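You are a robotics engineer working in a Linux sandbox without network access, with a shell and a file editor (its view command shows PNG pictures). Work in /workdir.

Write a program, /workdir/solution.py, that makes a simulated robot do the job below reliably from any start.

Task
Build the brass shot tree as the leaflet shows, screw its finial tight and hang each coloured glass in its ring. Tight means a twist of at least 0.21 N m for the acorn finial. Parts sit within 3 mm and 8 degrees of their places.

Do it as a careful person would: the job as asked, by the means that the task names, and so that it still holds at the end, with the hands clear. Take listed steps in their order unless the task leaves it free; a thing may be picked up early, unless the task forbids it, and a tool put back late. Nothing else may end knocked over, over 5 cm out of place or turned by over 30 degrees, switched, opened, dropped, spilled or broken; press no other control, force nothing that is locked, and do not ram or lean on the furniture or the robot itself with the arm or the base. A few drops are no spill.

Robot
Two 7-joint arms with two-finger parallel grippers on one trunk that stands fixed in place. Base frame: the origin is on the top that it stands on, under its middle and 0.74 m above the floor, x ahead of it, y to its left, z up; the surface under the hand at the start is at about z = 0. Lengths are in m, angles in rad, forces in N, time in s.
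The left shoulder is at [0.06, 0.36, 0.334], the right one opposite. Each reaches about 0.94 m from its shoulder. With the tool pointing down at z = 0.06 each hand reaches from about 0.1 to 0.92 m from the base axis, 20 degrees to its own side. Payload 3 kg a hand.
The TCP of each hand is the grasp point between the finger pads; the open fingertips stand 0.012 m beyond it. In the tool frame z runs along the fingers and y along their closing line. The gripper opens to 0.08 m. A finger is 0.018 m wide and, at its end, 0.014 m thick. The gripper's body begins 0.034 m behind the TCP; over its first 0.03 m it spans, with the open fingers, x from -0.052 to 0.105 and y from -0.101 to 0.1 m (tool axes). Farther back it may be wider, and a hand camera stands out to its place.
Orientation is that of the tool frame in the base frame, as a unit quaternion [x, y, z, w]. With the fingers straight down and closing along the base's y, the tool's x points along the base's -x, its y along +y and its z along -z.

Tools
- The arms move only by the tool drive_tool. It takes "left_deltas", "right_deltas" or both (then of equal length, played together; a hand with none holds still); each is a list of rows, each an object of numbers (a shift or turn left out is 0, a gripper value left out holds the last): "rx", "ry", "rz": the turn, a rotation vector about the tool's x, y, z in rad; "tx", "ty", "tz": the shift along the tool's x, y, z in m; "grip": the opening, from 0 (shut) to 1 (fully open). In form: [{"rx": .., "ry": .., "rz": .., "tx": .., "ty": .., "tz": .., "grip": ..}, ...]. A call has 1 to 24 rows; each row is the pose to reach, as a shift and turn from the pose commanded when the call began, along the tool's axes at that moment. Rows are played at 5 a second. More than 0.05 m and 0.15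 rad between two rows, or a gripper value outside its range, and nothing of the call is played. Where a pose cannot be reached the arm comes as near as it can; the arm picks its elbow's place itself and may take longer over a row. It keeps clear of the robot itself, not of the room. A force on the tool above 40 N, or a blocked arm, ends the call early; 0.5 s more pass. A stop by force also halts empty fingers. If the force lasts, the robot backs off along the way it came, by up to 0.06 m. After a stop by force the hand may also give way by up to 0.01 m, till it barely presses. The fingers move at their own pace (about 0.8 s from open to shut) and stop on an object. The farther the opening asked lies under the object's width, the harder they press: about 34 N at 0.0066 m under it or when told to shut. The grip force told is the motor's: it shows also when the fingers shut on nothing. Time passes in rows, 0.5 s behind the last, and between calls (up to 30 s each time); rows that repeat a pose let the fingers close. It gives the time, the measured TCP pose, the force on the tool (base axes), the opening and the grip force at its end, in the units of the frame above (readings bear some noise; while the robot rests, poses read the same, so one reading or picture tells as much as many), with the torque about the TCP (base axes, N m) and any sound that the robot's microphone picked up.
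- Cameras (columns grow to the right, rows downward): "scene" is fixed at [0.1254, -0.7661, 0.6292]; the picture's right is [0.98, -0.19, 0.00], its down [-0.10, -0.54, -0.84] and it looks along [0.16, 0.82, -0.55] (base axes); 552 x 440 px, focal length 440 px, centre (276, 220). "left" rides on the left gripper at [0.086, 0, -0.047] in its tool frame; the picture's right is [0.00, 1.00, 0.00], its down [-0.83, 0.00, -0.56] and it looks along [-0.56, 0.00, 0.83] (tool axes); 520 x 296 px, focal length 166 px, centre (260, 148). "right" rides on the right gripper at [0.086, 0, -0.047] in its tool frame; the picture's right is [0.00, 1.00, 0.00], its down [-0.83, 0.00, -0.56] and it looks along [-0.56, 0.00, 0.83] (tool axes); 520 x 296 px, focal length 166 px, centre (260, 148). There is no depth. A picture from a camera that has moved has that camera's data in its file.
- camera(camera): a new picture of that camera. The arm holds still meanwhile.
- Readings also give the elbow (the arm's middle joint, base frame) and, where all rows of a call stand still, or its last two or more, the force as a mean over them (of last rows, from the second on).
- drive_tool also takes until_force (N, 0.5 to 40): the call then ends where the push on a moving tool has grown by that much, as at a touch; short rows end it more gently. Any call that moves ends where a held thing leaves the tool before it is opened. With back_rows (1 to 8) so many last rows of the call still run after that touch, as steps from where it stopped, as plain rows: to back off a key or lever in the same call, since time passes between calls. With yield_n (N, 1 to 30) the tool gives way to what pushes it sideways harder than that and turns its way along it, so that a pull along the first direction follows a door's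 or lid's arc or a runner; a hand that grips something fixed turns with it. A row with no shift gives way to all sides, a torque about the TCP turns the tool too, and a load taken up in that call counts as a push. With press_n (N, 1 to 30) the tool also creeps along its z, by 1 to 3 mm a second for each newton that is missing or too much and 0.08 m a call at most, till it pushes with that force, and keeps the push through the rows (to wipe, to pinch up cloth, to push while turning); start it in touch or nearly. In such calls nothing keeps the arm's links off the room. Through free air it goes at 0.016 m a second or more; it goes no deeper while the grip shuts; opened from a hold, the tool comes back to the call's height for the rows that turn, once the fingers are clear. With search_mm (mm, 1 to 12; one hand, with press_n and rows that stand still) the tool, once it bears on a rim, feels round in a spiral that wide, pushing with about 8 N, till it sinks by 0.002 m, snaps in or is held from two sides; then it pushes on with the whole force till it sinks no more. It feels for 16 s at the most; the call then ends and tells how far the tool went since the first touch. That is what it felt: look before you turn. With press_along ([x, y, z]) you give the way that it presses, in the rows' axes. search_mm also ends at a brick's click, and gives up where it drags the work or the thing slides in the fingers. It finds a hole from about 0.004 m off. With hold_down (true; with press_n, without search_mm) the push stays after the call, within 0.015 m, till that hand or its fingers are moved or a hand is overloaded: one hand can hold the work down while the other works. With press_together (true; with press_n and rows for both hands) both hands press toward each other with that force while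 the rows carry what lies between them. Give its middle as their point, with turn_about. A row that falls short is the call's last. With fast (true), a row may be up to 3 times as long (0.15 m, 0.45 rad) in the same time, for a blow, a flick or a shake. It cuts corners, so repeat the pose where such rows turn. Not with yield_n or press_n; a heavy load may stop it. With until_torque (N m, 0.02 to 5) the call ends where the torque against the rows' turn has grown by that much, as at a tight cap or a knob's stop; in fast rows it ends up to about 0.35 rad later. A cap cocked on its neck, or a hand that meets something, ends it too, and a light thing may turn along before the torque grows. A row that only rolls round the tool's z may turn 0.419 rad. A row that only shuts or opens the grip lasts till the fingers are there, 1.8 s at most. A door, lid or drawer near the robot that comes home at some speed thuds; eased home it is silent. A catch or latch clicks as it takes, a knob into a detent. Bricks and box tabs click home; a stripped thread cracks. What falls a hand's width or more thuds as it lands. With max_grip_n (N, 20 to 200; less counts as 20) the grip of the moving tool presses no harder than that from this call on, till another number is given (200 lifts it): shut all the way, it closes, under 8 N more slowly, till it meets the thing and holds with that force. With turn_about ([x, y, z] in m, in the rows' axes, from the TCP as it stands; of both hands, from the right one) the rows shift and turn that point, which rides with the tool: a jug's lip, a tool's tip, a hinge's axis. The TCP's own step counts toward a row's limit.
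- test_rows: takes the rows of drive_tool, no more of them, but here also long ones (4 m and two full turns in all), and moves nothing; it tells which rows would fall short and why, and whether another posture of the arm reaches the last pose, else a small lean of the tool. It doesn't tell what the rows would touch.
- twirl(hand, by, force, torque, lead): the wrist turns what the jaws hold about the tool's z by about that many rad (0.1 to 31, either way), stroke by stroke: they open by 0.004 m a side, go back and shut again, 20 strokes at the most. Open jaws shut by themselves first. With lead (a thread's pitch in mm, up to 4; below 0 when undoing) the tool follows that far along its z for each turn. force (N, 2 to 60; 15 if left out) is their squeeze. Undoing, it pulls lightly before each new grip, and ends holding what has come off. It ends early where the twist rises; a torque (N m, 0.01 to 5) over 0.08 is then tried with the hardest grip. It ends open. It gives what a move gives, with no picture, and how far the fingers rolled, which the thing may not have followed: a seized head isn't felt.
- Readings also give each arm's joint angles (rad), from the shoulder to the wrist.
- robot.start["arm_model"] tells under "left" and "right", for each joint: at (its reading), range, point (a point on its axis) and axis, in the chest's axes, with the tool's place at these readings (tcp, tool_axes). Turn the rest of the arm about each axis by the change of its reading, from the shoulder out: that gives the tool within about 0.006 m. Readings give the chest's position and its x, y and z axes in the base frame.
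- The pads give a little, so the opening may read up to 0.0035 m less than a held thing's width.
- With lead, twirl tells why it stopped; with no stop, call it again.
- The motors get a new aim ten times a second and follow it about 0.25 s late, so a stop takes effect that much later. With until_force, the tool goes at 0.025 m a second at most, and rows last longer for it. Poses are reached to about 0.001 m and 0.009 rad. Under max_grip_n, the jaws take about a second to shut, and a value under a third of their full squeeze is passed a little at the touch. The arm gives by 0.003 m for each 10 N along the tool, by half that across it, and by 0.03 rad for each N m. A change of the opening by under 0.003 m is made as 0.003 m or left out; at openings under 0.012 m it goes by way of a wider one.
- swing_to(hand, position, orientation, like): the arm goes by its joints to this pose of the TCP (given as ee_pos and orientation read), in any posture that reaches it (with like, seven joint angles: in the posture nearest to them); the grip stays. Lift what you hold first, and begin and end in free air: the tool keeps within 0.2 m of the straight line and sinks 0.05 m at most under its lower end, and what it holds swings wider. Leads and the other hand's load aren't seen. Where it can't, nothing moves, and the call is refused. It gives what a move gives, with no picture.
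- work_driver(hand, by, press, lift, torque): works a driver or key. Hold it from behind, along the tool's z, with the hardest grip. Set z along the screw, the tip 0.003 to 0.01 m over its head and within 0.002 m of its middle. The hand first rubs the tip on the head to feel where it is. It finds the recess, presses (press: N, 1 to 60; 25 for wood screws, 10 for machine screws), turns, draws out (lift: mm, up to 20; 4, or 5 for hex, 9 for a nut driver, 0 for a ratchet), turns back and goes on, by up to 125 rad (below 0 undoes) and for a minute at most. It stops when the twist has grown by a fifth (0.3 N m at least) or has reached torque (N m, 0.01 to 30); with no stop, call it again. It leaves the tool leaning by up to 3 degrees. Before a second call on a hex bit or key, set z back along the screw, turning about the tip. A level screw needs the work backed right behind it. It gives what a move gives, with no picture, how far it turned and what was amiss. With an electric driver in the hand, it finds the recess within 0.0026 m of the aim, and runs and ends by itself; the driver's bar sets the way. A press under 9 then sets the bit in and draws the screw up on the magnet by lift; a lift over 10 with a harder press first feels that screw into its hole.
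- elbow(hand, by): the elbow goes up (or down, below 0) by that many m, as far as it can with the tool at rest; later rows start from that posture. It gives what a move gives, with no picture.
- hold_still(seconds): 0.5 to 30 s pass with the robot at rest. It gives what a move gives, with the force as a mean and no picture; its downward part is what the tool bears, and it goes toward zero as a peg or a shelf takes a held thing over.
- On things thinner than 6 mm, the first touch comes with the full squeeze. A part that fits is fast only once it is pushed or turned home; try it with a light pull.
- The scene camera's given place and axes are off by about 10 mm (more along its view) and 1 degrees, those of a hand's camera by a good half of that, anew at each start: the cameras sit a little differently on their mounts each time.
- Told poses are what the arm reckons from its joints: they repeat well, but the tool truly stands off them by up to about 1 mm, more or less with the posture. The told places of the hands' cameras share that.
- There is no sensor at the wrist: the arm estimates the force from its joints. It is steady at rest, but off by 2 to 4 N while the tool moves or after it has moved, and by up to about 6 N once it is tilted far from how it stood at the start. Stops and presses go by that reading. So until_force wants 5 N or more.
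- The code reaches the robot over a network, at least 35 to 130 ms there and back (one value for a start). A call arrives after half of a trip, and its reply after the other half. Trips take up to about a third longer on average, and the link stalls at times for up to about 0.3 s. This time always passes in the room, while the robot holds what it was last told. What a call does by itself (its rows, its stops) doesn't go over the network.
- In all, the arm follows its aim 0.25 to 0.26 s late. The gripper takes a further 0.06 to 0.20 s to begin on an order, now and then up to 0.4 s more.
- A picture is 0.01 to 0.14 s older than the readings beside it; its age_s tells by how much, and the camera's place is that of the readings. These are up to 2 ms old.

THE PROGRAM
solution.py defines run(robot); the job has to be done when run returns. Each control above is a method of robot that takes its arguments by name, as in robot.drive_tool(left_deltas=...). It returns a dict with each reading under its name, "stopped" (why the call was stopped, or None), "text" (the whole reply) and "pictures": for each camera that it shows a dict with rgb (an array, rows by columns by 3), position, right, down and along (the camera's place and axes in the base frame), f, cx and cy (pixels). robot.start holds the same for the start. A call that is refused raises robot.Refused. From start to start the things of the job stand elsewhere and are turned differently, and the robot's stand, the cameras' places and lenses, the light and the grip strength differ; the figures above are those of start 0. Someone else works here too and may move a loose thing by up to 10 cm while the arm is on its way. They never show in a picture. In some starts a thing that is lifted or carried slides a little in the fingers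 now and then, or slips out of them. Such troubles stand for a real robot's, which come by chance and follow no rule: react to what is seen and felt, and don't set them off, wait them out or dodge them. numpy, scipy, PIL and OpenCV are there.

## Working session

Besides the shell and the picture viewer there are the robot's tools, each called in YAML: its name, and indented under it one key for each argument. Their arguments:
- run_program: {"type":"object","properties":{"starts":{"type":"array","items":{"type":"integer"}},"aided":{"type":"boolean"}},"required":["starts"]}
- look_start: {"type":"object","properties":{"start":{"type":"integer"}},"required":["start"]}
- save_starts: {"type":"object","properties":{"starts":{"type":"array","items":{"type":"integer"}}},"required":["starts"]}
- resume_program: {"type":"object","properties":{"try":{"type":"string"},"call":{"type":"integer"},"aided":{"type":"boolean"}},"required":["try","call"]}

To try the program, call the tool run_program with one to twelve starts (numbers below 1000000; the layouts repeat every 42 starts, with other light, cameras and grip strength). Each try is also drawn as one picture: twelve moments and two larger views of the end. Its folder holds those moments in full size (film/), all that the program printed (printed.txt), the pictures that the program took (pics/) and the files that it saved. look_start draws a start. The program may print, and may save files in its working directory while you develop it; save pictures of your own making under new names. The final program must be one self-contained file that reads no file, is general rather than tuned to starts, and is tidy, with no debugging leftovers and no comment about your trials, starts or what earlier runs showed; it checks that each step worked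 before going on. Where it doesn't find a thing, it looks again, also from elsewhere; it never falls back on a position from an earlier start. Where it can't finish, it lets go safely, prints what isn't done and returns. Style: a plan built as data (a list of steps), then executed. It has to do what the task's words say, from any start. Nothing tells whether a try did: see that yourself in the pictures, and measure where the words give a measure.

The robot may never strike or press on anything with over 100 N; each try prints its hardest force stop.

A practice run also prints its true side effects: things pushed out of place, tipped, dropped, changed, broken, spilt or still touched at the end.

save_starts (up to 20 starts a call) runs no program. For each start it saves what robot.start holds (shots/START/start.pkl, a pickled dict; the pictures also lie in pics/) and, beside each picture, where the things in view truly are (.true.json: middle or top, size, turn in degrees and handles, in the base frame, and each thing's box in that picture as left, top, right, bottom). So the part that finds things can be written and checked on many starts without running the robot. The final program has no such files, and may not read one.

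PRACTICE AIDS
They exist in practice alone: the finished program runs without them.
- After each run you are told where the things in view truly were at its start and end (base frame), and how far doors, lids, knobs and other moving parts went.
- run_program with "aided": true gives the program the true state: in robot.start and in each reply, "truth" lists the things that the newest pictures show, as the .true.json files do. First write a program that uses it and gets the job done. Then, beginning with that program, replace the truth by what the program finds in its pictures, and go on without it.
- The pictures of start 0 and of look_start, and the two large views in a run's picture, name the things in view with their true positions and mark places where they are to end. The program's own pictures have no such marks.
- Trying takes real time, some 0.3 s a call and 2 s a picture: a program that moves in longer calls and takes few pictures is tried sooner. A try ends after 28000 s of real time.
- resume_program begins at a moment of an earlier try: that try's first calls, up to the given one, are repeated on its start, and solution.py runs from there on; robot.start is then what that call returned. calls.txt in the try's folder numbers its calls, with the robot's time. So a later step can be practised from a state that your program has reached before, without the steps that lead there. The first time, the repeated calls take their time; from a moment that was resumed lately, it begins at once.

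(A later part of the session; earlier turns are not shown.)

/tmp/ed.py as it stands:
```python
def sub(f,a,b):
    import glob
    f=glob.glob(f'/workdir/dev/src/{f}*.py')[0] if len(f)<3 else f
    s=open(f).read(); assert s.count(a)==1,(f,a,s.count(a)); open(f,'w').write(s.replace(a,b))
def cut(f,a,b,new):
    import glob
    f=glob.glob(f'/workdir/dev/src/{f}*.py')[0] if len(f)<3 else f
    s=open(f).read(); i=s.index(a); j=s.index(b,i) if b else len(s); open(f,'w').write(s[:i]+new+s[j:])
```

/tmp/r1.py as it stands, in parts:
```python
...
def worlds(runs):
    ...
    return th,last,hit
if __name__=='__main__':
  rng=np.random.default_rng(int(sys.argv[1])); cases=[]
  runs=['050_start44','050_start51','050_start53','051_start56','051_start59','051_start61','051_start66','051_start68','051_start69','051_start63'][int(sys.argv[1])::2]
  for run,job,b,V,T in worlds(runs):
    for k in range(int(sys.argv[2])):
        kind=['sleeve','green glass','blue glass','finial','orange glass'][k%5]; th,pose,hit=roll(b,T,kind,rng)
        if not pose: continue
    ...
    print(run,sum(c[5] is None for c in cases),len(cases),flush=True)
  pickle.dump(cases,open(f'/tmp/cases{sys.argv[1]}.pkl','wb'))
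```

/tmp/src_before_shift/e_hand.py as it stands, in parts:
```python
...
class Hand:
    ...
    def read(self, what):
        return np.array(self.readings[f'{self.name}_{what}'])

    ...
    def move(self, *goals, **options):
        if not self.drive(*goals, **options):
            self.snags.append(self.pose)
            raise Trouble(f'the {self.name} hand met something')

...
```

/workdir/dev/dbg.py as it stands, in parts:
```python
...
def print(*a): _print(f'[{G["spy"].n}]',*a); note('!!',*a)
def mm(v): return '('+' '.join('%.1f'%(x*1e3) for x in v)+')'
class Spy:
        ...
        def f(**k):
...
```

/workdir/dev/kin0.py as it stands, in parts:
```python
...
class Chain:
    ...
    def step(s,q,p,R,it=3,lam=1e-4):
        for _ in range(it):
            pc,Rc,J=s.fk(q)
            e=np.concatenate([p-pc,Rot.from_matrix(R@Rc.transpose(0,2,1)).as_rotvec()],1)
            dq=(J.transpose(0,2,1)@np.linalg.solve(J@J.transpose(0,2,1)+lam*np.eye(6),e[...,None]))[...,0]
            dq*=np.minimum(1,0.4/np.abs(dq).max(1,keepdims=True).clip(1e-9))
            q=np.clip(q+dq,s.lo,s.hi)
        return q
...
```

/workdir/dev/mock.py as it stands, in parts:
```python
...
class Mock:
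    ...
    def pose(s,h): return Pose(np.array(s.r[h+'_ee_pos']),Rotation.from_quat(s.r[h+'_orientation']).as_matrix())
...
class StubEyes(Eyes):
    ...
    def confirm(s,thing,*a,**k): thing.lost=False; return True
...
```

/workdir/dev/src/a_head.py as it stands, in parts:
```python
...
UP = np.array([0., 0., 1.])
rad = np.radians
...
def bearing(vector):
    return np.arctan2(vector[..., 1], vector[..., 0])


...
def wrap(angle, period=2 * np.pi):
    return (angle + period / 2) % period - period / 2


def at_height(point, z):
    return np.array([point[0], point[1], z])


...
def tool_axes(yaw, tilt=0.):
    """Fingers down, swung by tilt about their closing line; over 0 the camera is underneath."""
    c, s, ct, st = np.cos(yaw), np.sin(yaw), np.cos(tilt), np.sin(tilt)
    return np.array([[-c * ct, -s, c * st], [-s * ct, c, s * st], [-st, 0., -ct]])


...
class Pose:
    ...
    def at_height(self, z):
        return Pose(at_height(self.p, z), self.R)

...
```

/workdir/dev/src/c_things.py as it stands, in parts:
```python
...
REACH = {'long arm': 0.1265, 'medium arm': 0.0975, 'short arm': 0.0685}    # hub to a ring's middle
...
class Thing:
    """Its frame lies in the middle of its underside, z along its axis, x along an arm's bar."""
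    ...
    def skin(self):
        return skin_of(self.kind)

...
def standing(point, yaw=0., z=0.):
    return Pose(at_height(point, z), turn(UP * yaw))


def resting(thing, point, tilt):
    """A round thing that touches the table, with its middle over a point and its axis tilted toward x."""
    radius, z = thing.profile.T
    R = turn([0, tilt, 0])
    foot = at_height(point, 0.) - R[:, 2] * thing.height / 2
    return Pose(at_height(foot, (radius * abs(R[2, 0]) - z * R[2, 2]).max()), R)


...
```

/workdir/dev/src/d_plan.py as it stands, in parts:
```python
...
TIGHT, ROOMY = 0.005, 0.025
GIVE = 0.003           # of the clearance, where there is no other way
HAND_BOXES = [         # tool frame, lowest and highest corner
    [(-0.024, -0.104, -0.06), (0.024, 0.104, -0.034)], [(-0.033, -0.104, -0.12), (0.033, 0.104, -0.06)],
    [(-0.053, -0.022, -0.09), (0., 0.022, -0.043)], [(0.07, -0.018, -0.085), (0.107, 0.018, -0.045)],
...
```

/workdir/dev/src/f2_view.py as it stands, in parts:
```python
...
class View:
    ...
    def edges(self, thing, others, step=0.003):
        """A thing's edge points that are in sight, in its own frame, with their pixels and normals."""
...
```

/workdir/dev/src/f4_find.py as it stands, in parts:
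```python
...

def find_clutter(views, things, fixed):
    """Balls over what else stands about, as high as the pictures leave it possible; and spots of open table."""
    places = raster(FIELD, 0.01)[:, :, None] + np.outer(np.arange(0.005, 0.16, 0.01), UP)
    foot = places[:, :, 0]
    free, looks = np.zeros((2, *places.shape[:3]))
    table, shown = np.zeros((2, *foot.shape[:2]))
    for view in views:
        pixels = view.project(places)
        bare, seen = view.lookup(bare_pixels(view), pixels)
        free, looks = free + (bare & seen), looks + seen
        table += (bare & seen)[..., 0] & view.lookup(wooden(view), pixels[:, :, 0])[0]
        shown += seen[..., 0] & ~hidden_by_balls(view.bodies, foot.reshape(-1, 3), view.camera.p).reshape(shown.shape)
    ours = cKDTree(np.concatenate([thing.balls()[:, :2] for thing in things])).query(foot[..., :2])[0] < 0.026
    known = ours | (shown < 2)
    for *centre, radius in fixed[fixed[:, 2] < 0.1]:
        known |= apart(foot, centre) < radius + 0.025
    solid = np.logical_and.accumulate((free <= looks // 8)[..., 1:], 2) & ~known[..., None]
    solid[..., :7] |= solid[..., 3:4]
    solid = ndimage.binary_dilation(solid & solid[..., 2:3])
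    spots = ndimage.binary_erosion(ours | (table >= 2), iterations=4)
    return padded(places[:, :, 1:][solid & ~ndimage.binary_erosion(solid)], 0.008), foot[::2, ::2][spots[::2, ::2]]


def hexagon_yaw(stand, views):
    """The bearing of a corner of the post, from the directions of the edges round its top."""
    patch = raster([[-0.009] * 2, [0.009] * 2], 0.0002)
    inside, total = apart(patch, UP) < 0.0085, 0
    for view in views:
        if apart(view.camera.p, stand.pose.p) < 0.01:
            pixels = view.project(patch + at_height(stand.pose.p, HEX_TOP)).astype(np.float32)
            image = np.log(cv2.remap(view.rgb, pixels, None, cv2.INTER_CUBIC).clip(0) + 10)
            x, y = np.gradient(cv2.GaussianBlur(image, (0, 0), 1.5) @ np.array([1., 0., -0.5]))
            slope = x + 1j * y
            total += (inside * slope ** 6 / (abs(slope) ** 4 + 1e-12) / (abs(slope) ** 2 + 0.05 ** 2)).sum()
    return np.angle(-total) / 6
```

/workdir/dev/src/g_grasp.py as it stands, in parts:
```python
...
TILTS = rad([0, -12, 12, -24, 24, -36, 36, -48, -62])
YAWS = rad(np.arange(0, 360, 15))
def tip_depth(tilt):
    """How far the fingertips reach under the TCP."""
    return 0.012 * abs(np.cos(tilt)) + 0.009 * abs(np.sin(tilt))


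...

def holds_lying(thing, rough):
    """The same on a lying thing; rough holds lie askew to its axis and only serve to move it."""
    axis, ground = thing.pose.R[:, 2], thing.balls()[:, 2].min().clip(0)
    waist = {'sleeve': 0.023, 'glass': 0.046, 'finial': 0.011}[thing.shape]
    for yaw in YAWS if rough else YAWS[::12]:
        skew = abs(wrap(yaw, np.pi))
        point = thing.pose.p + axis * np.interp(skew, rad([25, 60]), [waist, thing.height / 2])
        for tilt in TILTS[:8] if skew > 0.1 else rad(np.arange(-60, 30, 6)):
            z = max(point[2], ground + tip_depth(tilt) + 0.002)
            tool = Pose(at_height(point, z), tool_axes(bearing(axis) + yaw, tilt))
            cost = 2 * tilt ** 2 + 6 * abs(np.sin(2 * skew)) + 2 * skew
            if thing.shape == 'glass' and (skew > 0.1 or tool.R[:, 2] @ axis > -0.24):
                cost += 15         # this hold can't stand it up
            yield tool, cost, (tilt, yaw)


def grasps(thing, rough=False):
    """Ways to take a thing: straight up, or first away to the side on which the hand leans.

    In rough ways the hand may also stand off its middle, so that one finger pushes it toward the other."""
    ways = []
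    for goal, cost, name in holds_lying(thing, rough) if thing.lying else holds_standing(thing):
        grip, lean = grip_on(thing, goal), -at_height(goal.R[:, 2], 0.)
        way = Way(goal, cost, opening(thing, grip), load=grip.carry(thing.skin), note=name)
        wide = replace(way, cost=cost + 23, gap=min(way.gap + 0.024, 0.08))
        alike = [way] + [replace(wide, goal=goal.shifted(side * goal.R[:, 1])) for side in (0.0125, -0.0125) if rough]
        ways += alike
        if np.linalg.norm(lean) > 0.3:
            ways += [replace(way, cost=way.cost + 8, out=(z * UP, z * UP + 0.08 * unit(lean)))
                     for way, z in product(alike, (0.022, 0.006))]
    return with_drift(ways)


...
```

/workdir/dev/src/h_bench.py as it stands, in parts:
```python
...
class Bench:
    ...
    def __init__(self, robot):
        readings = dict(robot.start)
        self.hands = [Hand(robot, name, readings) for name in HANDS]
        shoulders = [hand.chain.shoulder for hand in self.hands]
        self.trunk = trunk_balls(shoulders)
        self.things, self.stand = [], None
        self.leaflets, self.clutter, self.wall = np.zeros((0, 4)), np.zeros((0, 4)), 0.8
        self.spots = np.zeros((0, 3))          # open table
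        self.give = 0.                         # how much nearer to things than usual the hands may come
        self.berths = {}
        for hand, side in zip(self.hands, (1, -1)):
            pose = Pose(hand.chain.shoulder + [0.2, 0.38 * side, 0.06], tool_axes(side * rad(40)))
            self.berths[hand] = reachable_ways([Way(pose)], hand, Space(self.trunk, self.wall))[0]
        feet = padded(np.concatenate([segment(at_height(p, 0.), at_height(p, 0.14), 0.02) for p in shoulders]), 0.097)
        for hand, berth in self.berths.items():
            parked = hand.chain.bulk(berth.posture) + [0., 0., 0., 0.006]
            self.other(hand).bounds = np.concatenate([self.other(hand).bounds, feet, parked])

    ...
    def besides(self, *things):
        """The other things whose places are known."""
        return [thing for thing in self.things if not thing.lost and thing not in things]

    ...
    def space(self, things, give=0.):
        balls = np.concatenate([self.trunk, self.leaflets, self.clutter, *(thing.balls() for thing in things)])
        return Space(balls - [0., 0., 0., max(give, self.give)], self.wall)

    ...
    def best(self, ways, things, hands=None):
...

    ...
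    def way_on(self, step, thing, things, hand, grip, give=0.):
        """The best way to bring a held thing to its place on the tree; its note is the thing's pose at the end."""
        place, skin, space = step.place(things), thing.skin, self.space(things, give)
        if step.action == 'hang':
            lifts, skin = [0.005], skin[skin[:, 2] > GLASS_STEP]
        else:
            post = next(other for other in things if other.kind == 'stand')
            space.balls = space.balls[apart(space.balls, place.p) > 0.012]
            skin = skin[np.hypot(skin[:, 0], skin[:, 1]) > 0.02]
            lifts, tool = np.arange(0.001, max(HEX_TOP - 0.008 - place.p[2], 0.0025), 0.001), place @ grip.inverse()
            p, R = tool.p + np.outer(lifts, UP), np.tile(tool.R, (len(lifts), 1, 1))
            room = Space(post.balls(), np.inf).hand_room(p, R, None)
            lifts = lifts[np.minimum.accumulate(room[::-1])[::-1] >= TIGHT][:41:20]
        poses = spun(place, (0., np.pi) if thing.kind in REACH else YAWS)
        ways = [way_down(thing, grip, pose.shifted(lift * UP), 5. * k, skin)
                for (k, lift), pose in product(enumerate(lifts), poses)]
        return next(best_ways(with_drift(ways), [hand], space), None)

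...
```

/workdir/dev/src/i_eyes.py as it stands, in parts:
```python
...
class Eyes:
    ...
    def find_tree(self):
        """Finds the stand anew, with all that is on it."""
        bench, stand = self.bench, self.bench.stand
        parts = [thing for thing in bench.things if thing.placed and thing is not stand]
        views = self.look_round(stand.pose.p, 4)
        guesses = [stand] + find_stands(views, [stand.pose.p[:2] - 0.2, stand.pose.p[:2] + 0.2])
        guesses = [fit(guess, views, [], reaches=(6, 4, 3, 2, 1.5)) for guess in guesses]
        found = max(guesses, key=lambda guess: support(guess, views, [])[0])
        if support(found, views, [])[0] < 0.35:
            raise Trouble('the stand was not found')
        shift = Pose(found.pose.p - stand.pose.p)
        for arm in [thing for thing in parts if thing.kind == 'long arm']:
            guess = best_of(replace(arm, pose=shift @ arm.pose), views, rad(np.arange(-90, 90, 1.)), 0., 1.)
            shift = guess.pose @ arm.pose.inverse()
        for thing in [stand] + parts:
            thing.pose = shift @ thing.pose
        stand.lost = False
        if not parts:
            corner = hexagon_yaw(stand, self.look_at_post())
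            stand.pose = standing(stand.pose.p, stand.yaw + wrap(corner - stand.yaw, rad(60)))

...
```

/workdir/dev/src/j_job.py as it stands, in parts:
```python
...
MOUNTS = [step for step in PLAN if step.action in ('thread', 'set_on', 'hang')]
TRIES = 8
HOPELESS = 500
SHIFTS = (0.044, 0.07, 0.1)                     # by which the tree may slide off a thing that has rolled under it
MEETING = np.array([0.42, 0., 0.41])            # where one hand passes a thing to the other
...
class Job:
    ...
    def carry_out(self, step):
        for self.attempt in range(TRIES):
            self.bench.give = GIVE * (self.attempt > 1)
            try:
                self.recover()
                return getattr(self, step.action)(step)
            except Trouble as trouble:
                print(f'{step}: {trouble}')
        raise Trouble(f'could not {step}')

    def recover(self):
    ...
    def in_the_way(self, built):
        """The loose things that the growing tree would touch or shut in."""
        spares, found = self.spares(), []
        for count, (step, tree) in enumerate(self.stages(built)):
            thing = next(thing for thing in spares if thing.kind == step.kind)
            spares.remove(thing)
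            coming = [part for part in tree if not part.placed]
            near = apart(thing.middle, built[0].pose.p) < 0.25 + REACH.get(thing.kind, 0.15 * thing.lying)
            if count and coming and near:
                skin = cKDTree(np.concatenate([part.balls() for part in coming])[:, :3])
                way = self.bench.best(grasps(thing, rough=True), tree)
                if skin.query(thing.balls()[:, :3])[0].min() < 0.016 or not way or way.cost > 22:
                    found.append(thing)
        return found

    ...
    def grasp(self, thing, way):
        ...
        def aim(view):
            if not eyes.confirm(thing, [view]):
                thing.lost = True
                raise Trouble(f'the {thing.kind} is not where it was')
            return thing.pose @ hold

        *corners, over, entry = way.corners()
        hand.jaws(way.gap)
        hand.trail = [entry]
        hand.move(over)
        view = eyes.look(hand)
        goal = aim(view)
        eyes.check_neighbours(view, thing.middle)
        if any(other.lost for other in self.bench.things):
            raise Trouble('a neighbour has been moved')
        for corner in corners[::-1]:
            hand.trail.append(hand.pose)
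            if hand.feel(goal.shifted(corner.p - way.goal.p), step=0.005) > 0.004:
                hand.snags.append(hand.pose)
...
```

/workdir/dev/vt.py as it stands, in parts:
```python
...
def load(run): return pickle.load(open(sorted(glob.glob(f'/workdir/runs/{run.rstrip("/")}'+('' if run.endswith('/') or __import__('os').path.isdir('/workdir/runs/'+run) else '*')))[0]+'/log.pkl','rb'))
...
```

```bash
cd /workdir/dev; cp -r src /tmp/src_before52; cat > e53.py <<'E'
from ed import *
cut('g','def holds_lying','def grasps','''def holds_lying(thing, rough):
    """The same on a lying thing. Rough holds only serve to move it: they lie askew to its axis, or the fingertips
    just catch it."""
    axis, ground = thing.pose.R[:, 2], thing.balls()[:, 2].min().clip(0)
    waists = {'sleeve': (0.023, 0.006, 0.04), 'glass': (0.046, 0.008), 'finial': (0.011, 0.028)}[thing.shape]
    options = [(waists[0], 0.)] + [(waist, 0.007) for waist in waists if rough]
    for yaw, (waist, short) in product(YAWS if rough else YAWS[::12], options):
        skew = abs(wrap(yaw, np.pi))
        if skew > rad(55) and waist != waists[0]:
            continue
        along = np.interp(skew, rad([25, 60]), [waist, thing.height / 2])
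        for tilt in TILTS if skew > 0.1 else rad(np.arange(-60, 30, 6)):
            axes = tool_axes(bearing(axis) + yaw, tilt)
            point = thing.pose.p + along * axis - short * axes[:, 2]
            tool = Pose(at_height(point, max(point[2], ground + tip_depth(tilt) + 0.002)), axes)
            cost = 2 * tilt ** 2 + 6 * abs(np.sin(2 * skew)) + 2 * skew + 30 * (short > 0)
            if thing.shape == 'glass' and (skew > 0.1 or axes[:, 2] @ axis > -0.24):
                cost += 15         # this hold can't stand it up
            yield tool, cost, (tilt, yaw, waist, short)


''')
sub('f4','''    solid = ndimage.binary_dilation(solid & solid[..., 2:3])
''','''    solid &= solid[..., 2:3]
''')
sub('f4','''[solid & ~ndimage.binary_erosion(solid)], 0.008), foot''','''[solid & ~ndimage.binary_erosion(solid)], 0.018), foot''')
sub('d','''GIVE = 0.003           # of the clearance, where there is no other way
''','''GIVE = 0.003           # of the clearance, where there is no other way
PARING = 0.012         # and of the padding round what stands about, as the last resort
''')
sub('h','''        self.give = 0.                         # how much nearer to things than usual the hands may come
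''','''        self.give, self.paring = 0., 0.        # how much nearer to things than usual the hands may come
''')
sub('h','''        balls = np.concatenate([self.trunk, self.leaflets, self.clutter, *(thing.balls() for thing in things)])
''','''        clutter = self.clutter - [0., 0., 0., self.paring]
        balls = np.concatenate([self.trunk, self.leaflets, clutter, *(thing.balls() for thing in things)])
''')
sub('h','''        if step.action == 'hang':
            lifts, skin''','''        if step.action == 'hang':
            if not rad(-54) < np.arctan2(-grip.R[0, 2], -grip.R[2, 2]) < rad(45):    # the camera has to see the ring
                return None
            lifts, skin''')
sub('j','''        for self.attempt in range(TRIES):
            self.bench.give = GIVE * (self.attempt > 1)
            try:
                self.recover()
                return getattr(self, step.action)(step)
            except Trouble as trouble:
                print(f'{step}: {trouble}')
''','''        met = []
        for self.attempt in range(TRIES):
            self.bench.give, self.bench.paring = GIVE * (self.attempt > 1), PARING * (self.attempt > 3)
            try:
                self.recover()
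                return getattr(self, step.action)(step)
            except Trouble as trouble:
                print(f'{step}: {trouble}')
                if str(trouble) in met:        # the same again: next time the hands are to come another way
                    for hand in self.bench.hands:
                        hand.snags.append(hand.pose)
                met.append(str(trouble))
''')
sub('j','TRIES = 8','TRIES = 12')
sub('j','''                way = self.bench.best(grasps(thing, rough=True), tree)
                if skin.query(thing.balls()[:, :3])[0].min() < 0.016 or not way or way.cost > 22:
''','''                way = self.bench.best([way for way in grasps(thing, rough=True) if way.cost < EASY], tree)
                if skin.query(thing.balls()[:, :3])[0].min() < 0.016 or not way or way.cost > EASY:
''')
sub('j','HOPELESS = 500\n','EASY, HOPELESS = 22, 500                        # costs of ways\n')
sub('j','''            if not eyes.confirm(thing, [view]):
                thing.lost = True
''','''            if len(view.edges(thing, self.bench.besides(thing))[0]) > 30 and not eyes.confirm(thing, [view]):
                thing.lost = True
''')
sub('j','''        hand.trail = [entry]
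        hand.move(over)
''','''        hand.trail = [entry]
        (hand.feel if self.bench.paring else hand.move)(over)
''')
sub('i','''        stand.lost = False
        if not parts:
''','''        for arm in [thing for thing in parts if thing.kind in REACH]:
            arm.pose = standing(found.pose.p, arm.yaw, arm.pose.p[2])
            self.confirm(arm, views)
        stand.lost = False
        if not parts:
''')
E
python e53.py; rm e53.py; cat ed.py | head -20
cat > /tmp/r4.py <<'E'
exec(open('/tmp/r1.py').read().split("if __name__")[0])
src=open('/workdir/dev/src/f4_find.py').read(); f=src[src.index('def find_clutter'):src.index('def hexagon_yaw')]
exec(f.replace('def find_clutter','def low_clutter').replace("    solid[..., :7] |= solid[..., 3:4]\n",""))
C=[c for c in pickle.load(open(f'/tmp/cases{sys.argv[1]}.pkl','rb')) if c[5] is None]; out=[]
if sys.argv[1]=='0':
    C+=[('051_start69','sleeve',*(lambda P:(P.p,P.R))(standing([0.206,-0.3228],rad(-135.6))@resting(Thing('sleeve',None),UP,np.pi/2)))]
else: C+=[('049_start16','green glass',*(lambda P:(P.p,P.R))(standing([0.3507,-0.2885],rad(10.8))@resting(Thing('green glass',None),UP,rad(79))))]
for run,job,b,V,T in worlds(dict.fromkeys(c[0] for c in C)):
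    fx=np.concatenate([b.trunk,b.leaflets]); A=find_clutter(V,b.things,fx)[0]; B=low_clutter(V,b.things,fx)[0]; b.give=GIVE
    for c in C:
        if c[0]!=run: continue
        t=Thing(c[1],Pose(c[2],c[3])); res=None; t0=time.time(); W=grasps(t,True)
        for name,cl,par in (('fat',A,0),('pared',A,PARING),('low',B,PARING)):
            b.clutter=cl; b.paring=par; w=b.best(W,[b.stand])
            if w: res=name,round(w.cost); break
        print(run[-2:],c[1][:5],mm(t.middle),res,len(W),'%.0fs'%(time.time()-t0),flush=True)
E
(OMP_NUM_THREADS=1 python /tmp/r4.py 0 > /tmp/r30.txt 2>&1 &  OMP_NUM_THREADS=1 timeout 570 python /tmp/r4.py 1 > /tmp/r31.txt 2>&1); sleep 5; cat /tmp/r30.txt /tmp/r31.txt | cut -c1-90 > /tmp/r3.txt; for k in fat pared low None; do echo $k $(grep -c $k /tmp/r3.txt); done; grep -v "fat\|pared" /tmp/r3.txt; tail -n1 /tmp/r30.txt /tmp/r31.txt
```

```text
def sub(f,a,b):
    import glob
    f=glob.glob(f'/workdir/dev/src/{f}*.py')[0] if len(f)<3 else f
    s=open(f).read(); assert s.count(a)==1,(f,a,s.count(a)); open(f,'w').write(s.replace(a,b))
def cut(f,a,b,new):
    import glob
    f=glob.glob(f'/workdir/dev/src/{f}*.py')[0] if len(f)<3 else f
    s=open(f).read(); i=s.index(a); j=s.index(b,i) if b else len(s); open(f,'w').write(s[:i]+new+s[j:])
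fat 16
pared 15
low 0
None 31
44 green (389.0 -336.5 20.9) None 4158 6s
44 sleev (64.1 25.4 9.8) None 10248 2s
44 orang (220.7 -335.3 20.9) None 8316 8s
53 sleev (9.3 65.8 9.8) None 10248 3s
53 sleev (29.0 73.7 9.8) None 10248 17s
59 sleev (62.9 251.8 9.8) None 10248 6s
59 sleev (455.6 484.5 9.8) None 5124 8s
59 finia (33.9 239.4 12.7) None 8316 2s
66 green (308.8 -385.2 20.9) None 7271 11s
69 green (-15.9 -245.6 20.9) None 8316 1s
69 sleev (-17.0 69.6 9.8) None 10248 7s
69 sleev (17.3 243.1 9.8) None 10248 4s
69 green (69.5 -245.0 20.9) None 8316 7s
69 sleev (206.0 -322.8 9.8) None 10248 7s
51 blue  (447.0 -383.3 20.9) None 4158 6s
51 finia (161.3 -377.9 12.7) None 8316 5s
51 blue  (412.2 -386.5 20.9) None 4158 5s
51 green (203.5 -357.8 20.9) None 8316 6s
51 finia (327.9 -391.5 12.7) None 4925 8s
51 blue  (211.6 -360.1 20.9) None 8316 7s
51 finia (298.7 -394.0 12.7) None 8316 10s
56 green (17.9 -80.6 20.9) None 8316 11s
61 orang (378.8 -388.3 20.9) None 4158 7s
61 sleev (206.3 -57.1 9.8) None 10248 6s
61 green (-1.1 -78.0 20.9) None 8316 8s
61 sleev (219.7 -76.0 9.8) None 10248 6s
68 sleev (290.7 135.4 9.8) None 10248 5s
68 sleev (152.1 549.7 9.8) None 10248 11s
68 sleev (155.8 320.4 9.8) None 10248 2s
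68 sleev (-57.9 -310.6 9.8) None 10248 1s
16 green (350.7 -288.5 20.9) None 4161 6s
==> /tmp/r30.txt <==
69 sleev (206.0 -322.8 9.8) None 10248 7s

==> /tmp/r31.txt <==
16 green (350.7 -288.5 20.9) None 4161 6s
```

```bash
cd /workdir/dev; ls; wc -l src/*.py; cat mk.sh; ls runs | tail -5; ls /tmp/*.py | head -100
```

```text
ba0.py
base0.py
dbg.py
e2.py
e3.py
e4.py
e5.py
e6.py
e7.py
e8.py
e9.py
ed.py
inj.py
kin0.py
lay.py
mk.sh
mkres.py
mock.py
old_job0.py
show.py
src
t_body.py
t_plan.py
util.py
vt.py
x1.py
x2.py
x3.py
x4.py
x4h.py
x5.py
x6.py
x7.py
x8.py
x9.py
x_old.py
x_truth.py
   104 src/a_head.py
    87 src/b_chain.py
   133 src/c_things.py
   205 src/d_plan.py
   176 src/e_hand.py
   108 src/f1_edges.py
   107 src/f2_view.py
    84 src/f3_fit.py
   199 src/f4_find.py
   107 src/g_grasp.py
   176 src/h_bench.py
   228 src/i_eyes.py
   481 src/j_job.py
  2195 total
#!/bin/bash
cd /workdir/dev; cat src/*.py "$@" > ../solution.py; python -m py_compile ../solution.py && wc -l ../solution.py
/tmp/a1.py
/tmp/a2.py
/tmp/a3.py
/tmp/a4.py
/tmp/a5.py
/tmp/a6.py
/tmp/b1.py
/tmp/b2.py
/tmp/b3.py
/tmp/b4.py
/tmp/c1.py
/tmp/c2.py
/tmp/d1.py
/tmp/d2.py
/tmp/d3.py
/tmp/d4.py
/tmp/d5.py
/tmp/d6.py
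/tmp/d7.py
/tmp/e.py
/tmp/e1.py
/tmp/e2.py
/tmp/e3.py
/tmp/e4.py
/tmp/ed.py
/tmp/ed1.py
/tmp/ed2.py
/tmp/g.py
/tmp/g2.py
/tmp/grips.py
/tmp/grips2.py
/tmp/h1.py
/tmp/m16.py
/tmp/m2.py
/tmp/m3.py
/tmp/m4.py
/tmp/m5.py
/tmp/p.py
/tmp/p1.py
/tmp/p2.py
/tmp/p3.py
/tmp/p4.py
/tmp/p5.py
/tmp/p6.py
/tmp/pr.py
/tmp/probe.py
/tmp/probe2.py
/tmp/q.py
/tmp/q2.py
/tmp/q3.py
/tmp/r1.py
/tmp/r2.py
/tmp/r3.py
/tmp/r4.py
/tmp/res.py
/tmp/s.py
/tmp/s1.py
/tmp/s2.py
/tmp/s3.py
/tmp/s4.py
/tmp/s5.py
/tmp/slides.py
/tmp/t1.py
/tmp/t2.py
/tmp/t3.py
/tmp/t4.py
/tmp/t5.py
/tmp/t6.py
/tmp/t7.py
/tmp/t8.py
/tmp/tw.py
/tmp/u1.py
/tmp/u2.py
/tmp/u3.py
/tmp/w.py
/tmp/w2.py
/tmp/x.py
/tmp/y.py
/tmp/y2.py
/tmp/y3.pyls: cannot access 'runs': No such file or directory
```

```bash
cd /workdir/dev; cat src/a_head.py src/b_chain.py src/c_things.py
```

```text
"""Builds the brass shot tree, tightens its finial and hangs the six glasses.

PLAN, near the end, lists the steps and Job carries them out. Eyes finds the things by fitting their edges to the
hand cameras' pictures, Bench plans ways among them, and Hand drives an arm.
"""
import re
from contextlib import suppress
from dataclasses import dataclass, field, replace
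from functools import cached_property, lru_cache, partial
from itertools import compress, islice, product

import cv2
import numpy as np
from scipy import ndimage
from scipy.spatial import cKDTree
from scipy.spatial.transform import Rotation

HANDS = ('left', 'right')
UP = np.array([0., 0., 1.])
rad = np.radians


class Trouble(Exception):
    """A step did not go as planned."""


class FellShort(Trouble):
    """An arm could not reach a pose."""


class Refusal(Trouble):
    """The robot would not carry out a call."""


# ------------------------------------------------------------------ geometry

def turn(vector):
    return Rotation.from_rotvec(vector).as_matrix()


def rotvec(matrix):
    return Rotation.from_matrix(matrix).as_rotvec()


def heading(angle):
    return np.stack([np.cos(angle), np.sin(angle), 0. * angle], -1)


def bearing(vector):
    return np.arctan2(vector[..., 1], vector[..., 0])


def unit(vector):
    return vector / np.linalg.norm(vector, axis=-1, keepdims=True)


def wrap(angle, period=2 * np.pi):
    return (angle + period / 2) % period - period / 2


def at_height(point, z):
    return np.array([point[0], point[1], z])


def apart(a, b):
    """Level distance between points."""
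    return np.linalg.norm((np.asarray(a)[..., :2] - np.asarray(b)[..., :2]), axis=-1)


def tool_axes(yaw, tilt=0.):
    """Fingers down, swung by tilt about their closing line; over 0 the camera is underneath."""
    c, s, ct, st = np.cos(yaw), np.sin(yaw), np.cos(tilt), np.sin(tilt)
    return np.array([[-c * ct, -s, c * st], [-s * ct, c, s * st], [-st, 0., -ct]])


@dataclass
class Pose:
    p: np.ndarray
    R: np.ndarray = field(default_factory=lambda: np.eye(3))

    def __matmul__(self, other):
        return Pose(self.p + self.R @ other.p, self.R @ other.R)

    def inverse(self):
        return Pose(-self.R.T @ self.p, self.R.T)

    def carry(self, points):
        return points @ self.R.T + self.p

    def local(self, points):
        return (points - self.p) @ self.R

    def shifted(self, by):
        return Pose(self.p + by, self.R)

    def at_height(self, z):
        return Pose(at_height(self.p, z), self.R)

    def toward(self, other, step, angle):
        """Poses on the straight way to another one, that one included."""
        swing = rotvec(self.R.T @ other.R)
        n = int(max(np.linalg.norm(other.p - self.p) / step, np.linalg.norm(swing) / angle)) + 1
        return [Pose(self.p + (other.p - self.p) * k / n, self.R @ turn(swing * k / n))
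                for k in range(1, n + 1)]


# ---------------------------------------------------------------- kinematics

class Chain:
    """One arm's kinematics and bulk, for many postures at once."""

    REST = np.array([0., -0.2, 0., 2.2, 0., 1.2, -0.7])
    WEIGHT = np.array([0.2, 0.3, 0.6, 0.3, 0.4, 0.3, 0.08])
    SHOULDER_BALLS = 8

    def __init__(self, model, chest):
        self.at = np.array(model['at'])
        self.low, self.high = np.array(model['range']).T
        self.point = np.array(model['point']) + chest
        self.axis = unit(np.array(model['axis']))
        self.tool = Pose(np.array(model['tcp']) + chest, turn(rotvec(np.array(model['tool_axes']).T)))
        self.cross = np.array([np.cross(np.eye(3), a) for a in self.axis])
        self.shoulder, _, upper, elbow, wrist, _, flange = self.point
        along = self.axis[4] * np.sign(self.axis[4] @ (wrist - elbow))
        z = self.tool.R[:, 2]
        head = flange - 0.107 * z
        side = unit(np.cross(z, head - wrist)) * np.sign(self.shoulder[1])    # the arms mirror each other
        housing = [(-0.075, 0.), (-0.04, 0.), (0., 0.), (0.04, 0.), (0.075, 0.), (-0.035, -0.07), (0.035, -0.07)]
        bulk = [*((0, self.shoulder + out * self.axis[1] + up * UP, 0.058) for out, up in housing),
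                (1, (self.shoulder + upper) / 2, 0.065), (2, upper, 0.065),
                (2, elbow + 0.055 * self.axis[3], 0.062), (3, elbow - 0.055 * self.axis[3], 0.062),
                (3, wrist - 0.31 * along, 0.064), (4, wrist - 0.24 * along, 0.066),
                (4, wrist - 0.18 * along + 0.05 * side, 0.06), (4, wrist - 0.11 * along + 0.085 * side, 0.044),
                (4, wrist - 0.055 * along + 0.085 * side, 0.046), (4, wrist + 0.085 * side, 0.056),
                (4, wrist + 0.035 * side, 0.056), (5, wrist, 0.054), (5, (wrist + head) / 2, 0.054),
                (5, head, 0.052), (5, head - 0.045 * z, 0.05), (5, head + 0.04 * z, 0.048)]
        self.link, self.centre, self.radius = (np.array(column) for column in zip(*bulk))

    def links(self, q):
        R, t, frames = np.eye(3), np.zeros((len(q), 3)), []
        for angle, K, point in zip((q - self.at).T[:, :, None, None], self.cross, self.point):
            turned = R @ (np.eye(3) + np.sin(angle) * K + (1 - np.cos(angle)) * (K @ K))
            R, t = turned, t + (R - turned) @ point
            frames.append((R, t))
        return tuple(np.stack(column, 1) for column in zip(*frames))

    def forward(self, q):
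        """TCP, tool axes and Jacobian."""
        R, t = self.links(q)
        tcp = R[:, 6] @ self.tool.p + t[:, 6]
        axis = np.einsum('njab,jb->nja', R, self.axis)
        point = np.einsum('njab,jb->nja', R, self.point) + t
        jacobian = np.concatenate([np.cross(axis, tcp[:, None] - point), axis], 2)
        return tcp, R[:, 6] @ self.tool.R, jacobian.transpose(0, 2, 1)

    def balls(self, q):
        R, t = self.links(q)
        return np.einsum('njab,jb->nja', R[:, self.link], self.centre) + t[:, self.link]

    def bulk(self, posture):
        return np.column_stack([self.balls(posture[None])[0], self.radius])

    def follow(self, q, p, R, rounds=3, damping=1e-4):
        """Moves the joints as little as possible toward poses; tells which were reached."""
        for k in range(rounds + 1):
            tcp, axes, J = self.forward(q)
            error = np.concatenate([p - tcp, rotvec(R @ axes.transpose(0, 2, 1))], 1)
            if k < rounds:
                Jt = J.transpose(0, 2, 1)
                step = (Jt @ np.linalg.solve(J @ Jt + damping * np.eye(6), error[..., None]))[..., 0]
                step /= np.maximum(1, np.abs(step).max(1, keepdims=True) / 0.5)
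                q = np.clip(q + step, self.low, self.high)
        return q, np.abs(error).max(1) < 2e-3

    def seeds(self, p, R):
        """Eight postures for each pose from which to solve."""
        azimuth = bearing(p - self.shoulder)
        sense = self.axis[0, 2]
        roll = sense * wrap(azimuth - bearing(R[:, :, 1]) + np.pi / 2)
        q = np.tile(self.REST, (len(p), 8, 1))
        q[:, :, 2] = [0, 0, 0.5, -0.5, 1., -1., 0.3, -0.3]
        q[:, :, 4] = [0, 0, 0, 0, 0, 0, 1.3, -1.3]
        q[:, :, 0] = sense * azimuth[:, None] - 0.9 * q[:, :, 2]
        q[:, :, 6] = self.REST[6] + wrap(roll - self.REST[6])[:, None]
        q[:, 1, 6] = 2 * self.REST[6] - q[:, 1, 6]
        return np.clip(q, self.low + 0.1, self.high - 0.1)

    def strain(self, q):
        """How awkward postures are."""
        margin = np.minimum(q - self.low, self.high - q).min(-1)
        return (q - self.REST) ** 2 @ self.WEIGHT + 40 * np.maximum(0.22 - margin, 0) + 99 * (margin < 0.04)


# -------------------------------------------------------------------- things

REACH = {'long arm': 0.1265, 'medium arm': 0.0975, 'short arm': 0.0685}    # hub to a ring's middle
COLOURS = ('green glass', 'orange glass', 'blue glass')
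RING_OUT, RING_IN, BAR_HALF, PLATE = 0.0246, 0.0198, 0.004, 0.004
DISC_RADIUS, DISC_TOP, COLLAR_TOP, HEX_TOP, STUD_FOOT, STUD_TOP = 0.075, 0.014, 0.058, 0.1985, 0.2025, 0.216
HEX_CORNER, STUD_RADIUS = 0.0063, 0.0035
GLASS_STEP = 0.035                                                          # its foot hangs so far under a ring's top
PROFILES = {                                                                # (radius, height) of what is round
    'hub': [(0.0139, 0.), (0.0137, 0.0178)],
    'sleeve': [(0.0098, 0.), (0.0098, 0.046)],
    'glass': [(0.0156, 0.0005), (0.0182, 0.028), (0.022, 0.0325), (0.0237, 0.058)],
    'finial': [(0.0138, 0.), (0.0139, 0.016), (0.008, 0.019), (0.0105, 0.024), (0.011, 0.028),
               (0.0095, 0.034), (0.006, 0.039), (0.001, 0.041)],
    'stand': [(DISC_RADIUS, 0.), (DISC_RADIUS, DISC_TOP), (0.013, DISC_TOP + 1e-4), (0.013, COLLAR_TOP),
              (0.0055, COLLAR_TOP + 1e-4), (0.0055, HEX_TOP), (STUD_RADIUS, STUD_FOOT), (STUD_RADIUS, STUD_TOP)]}
REST_TILTS = {'hub': rad([0, 180]), 'finial': rad([0, 102]), 'sleeve': rad([0, 90]), 'glass': rad([0, 79, 180])}


def circle(radius, z=0., x=0., step=0.008):
    n = max(6, int(2 * np.pi * radius / step))
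    return radius * heading(np.arange(n) * 2 * np.pi / n) + [x, 0., z]


def segment(a, b, step=0.008):
    return np.linspace(a, b, int(np.linalg.norm(np.subtract(b, a)) / step) + 2)


def padded(points, radius):
    """Points as balls: rows of x, y, z and radius."""
    return np.column_stack([points, np.full(len(points), radius)])


@dataclass(eq=False)
class Thing:
    """Its frame lies in the middle of its underside, z along its axis, x along an arm's bar."""
    kind: str
    pose: Pose
    placed: bool = False           # part of the tree
    lost: bool = False             # last seen at its pose, but no longer there

    @property
    def shape(self):
        return 'hub' if self.kind in REACH else 'glass' if self.kind in COLOURS else self.kind

    @property
    def profile(self):
        return np.array(PROFILES[self.shape])

    @property
    def height(self):
        return self.profile[-1, 1]

    @property
    def middle(self):
        return self.pose.p + self.pose.R[:, 2] * self.height / 2

    @property
    def yaw(self):
        return bearing(self.pose.R[:, 0])

    @property
    def upright(self):
        return bool(self.pose.R[2, 2] > 0.9)

    @property
    def upside_down(self):
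        return bool(self.pose.R[2, 2] < -0.9)

    @property
    def lying(self):
        return not self.upright and not self.upside_down

    @property
    def loose(self):
        return not self.placed and not self.lost

    def radius_at(self, z):
        return np.interp(z, self.profile[:, 1], self.profile[:, 0])

    def overlaps(self, other):
        girth = sum(thing.radius_at(thing.height / 2) for thing in (self, other))
        return np.linalg.norm(self.middle - other.middle) < 0.7 * girth

    @property
    def skin(self):
        return skin_of(self.kind)

    def balls(self):
        return padded(self.pose.carry(self.skin), 0.001)


@lru_cache(None)
def skin_of(kind):
    """Points all over a thing, in its own frame."""
    thing = Thing(kind, None)
    levels = np.linspace(0, thing.height, int(thing.height / 0.012) + 2)
    points = [circle(thing.radius_at(z), z, step=0.01) for z in levels]
    if kind in REACH:
        reach = REACH[kind]
        points += [circle(RING_OUT, PLATE / 2, side * reach) for side in (1, -1)]
        points += [segment([RING_OUT - reach, y, PLATE / 2], [reach - RING_OUT, y, PLATE / 2], 0.012)
                   for y in (BAR_HALF, -BAR_HALF)]
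    if kind == 'stand':
        points += [circle(r, DISC_TOP, step=0.012) for r in (0.035, 0.055, DISC_RADIUS)]
    return np.concatenate(points)


def standing(point, yaw=0., z=0.):
    return Pose(at_height(point, z), turn(UP * yaw))


def resting(thing, point, tilt):
    """A round thing that touches the table, with its middle over a point and its axis tilted toward x."""
    radius, z = thing.profile.T
    R = turn([0, tilt, 0])
    foot = at_height(point, 0.) - R[:, 2] * thing.height / 2
    return Pose(at_height(foot, (radius * abs(R[2, 0]) - z * R[2, 2]).max()), R)


def trunk_balls(shoulders):
    """The robot's own fixed parts: the pole with its foot and plate, and the arms' feet."""
    parts = [padded(segment([0., 0., 0.1], [-0.19, 0., 0.9], 0.02), 0.022),
             np.array([[0., 0., 0., 0.056], [0., 0., 0.025, 0.047], [0., 0., 0.05, 0.047]])]
    parts += [padded(segment([-0.11, y, 0.083], [0.066, y, 0.083], 0.014), 0.015) for y in (-0.016, 0., 0.016)]
    for shoulder in shoulders:
        parts += [padded(segment(at_height(shoulder, 0.), at_height(shoulder, 0.1), 0.04), 0.085),
                  padded(segment(at_height(shoulder, 0.15), shoulder, 0.04), 0.07)]
        parts += [padded(np.array([at_height(shoulder, 0.02) + [x, y, 0.] for x in (-0.1, -0.05, 0.)]), 0.065)
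                  for y in (-0.04, 0.04)]
    return np.concatenate(parts)
```

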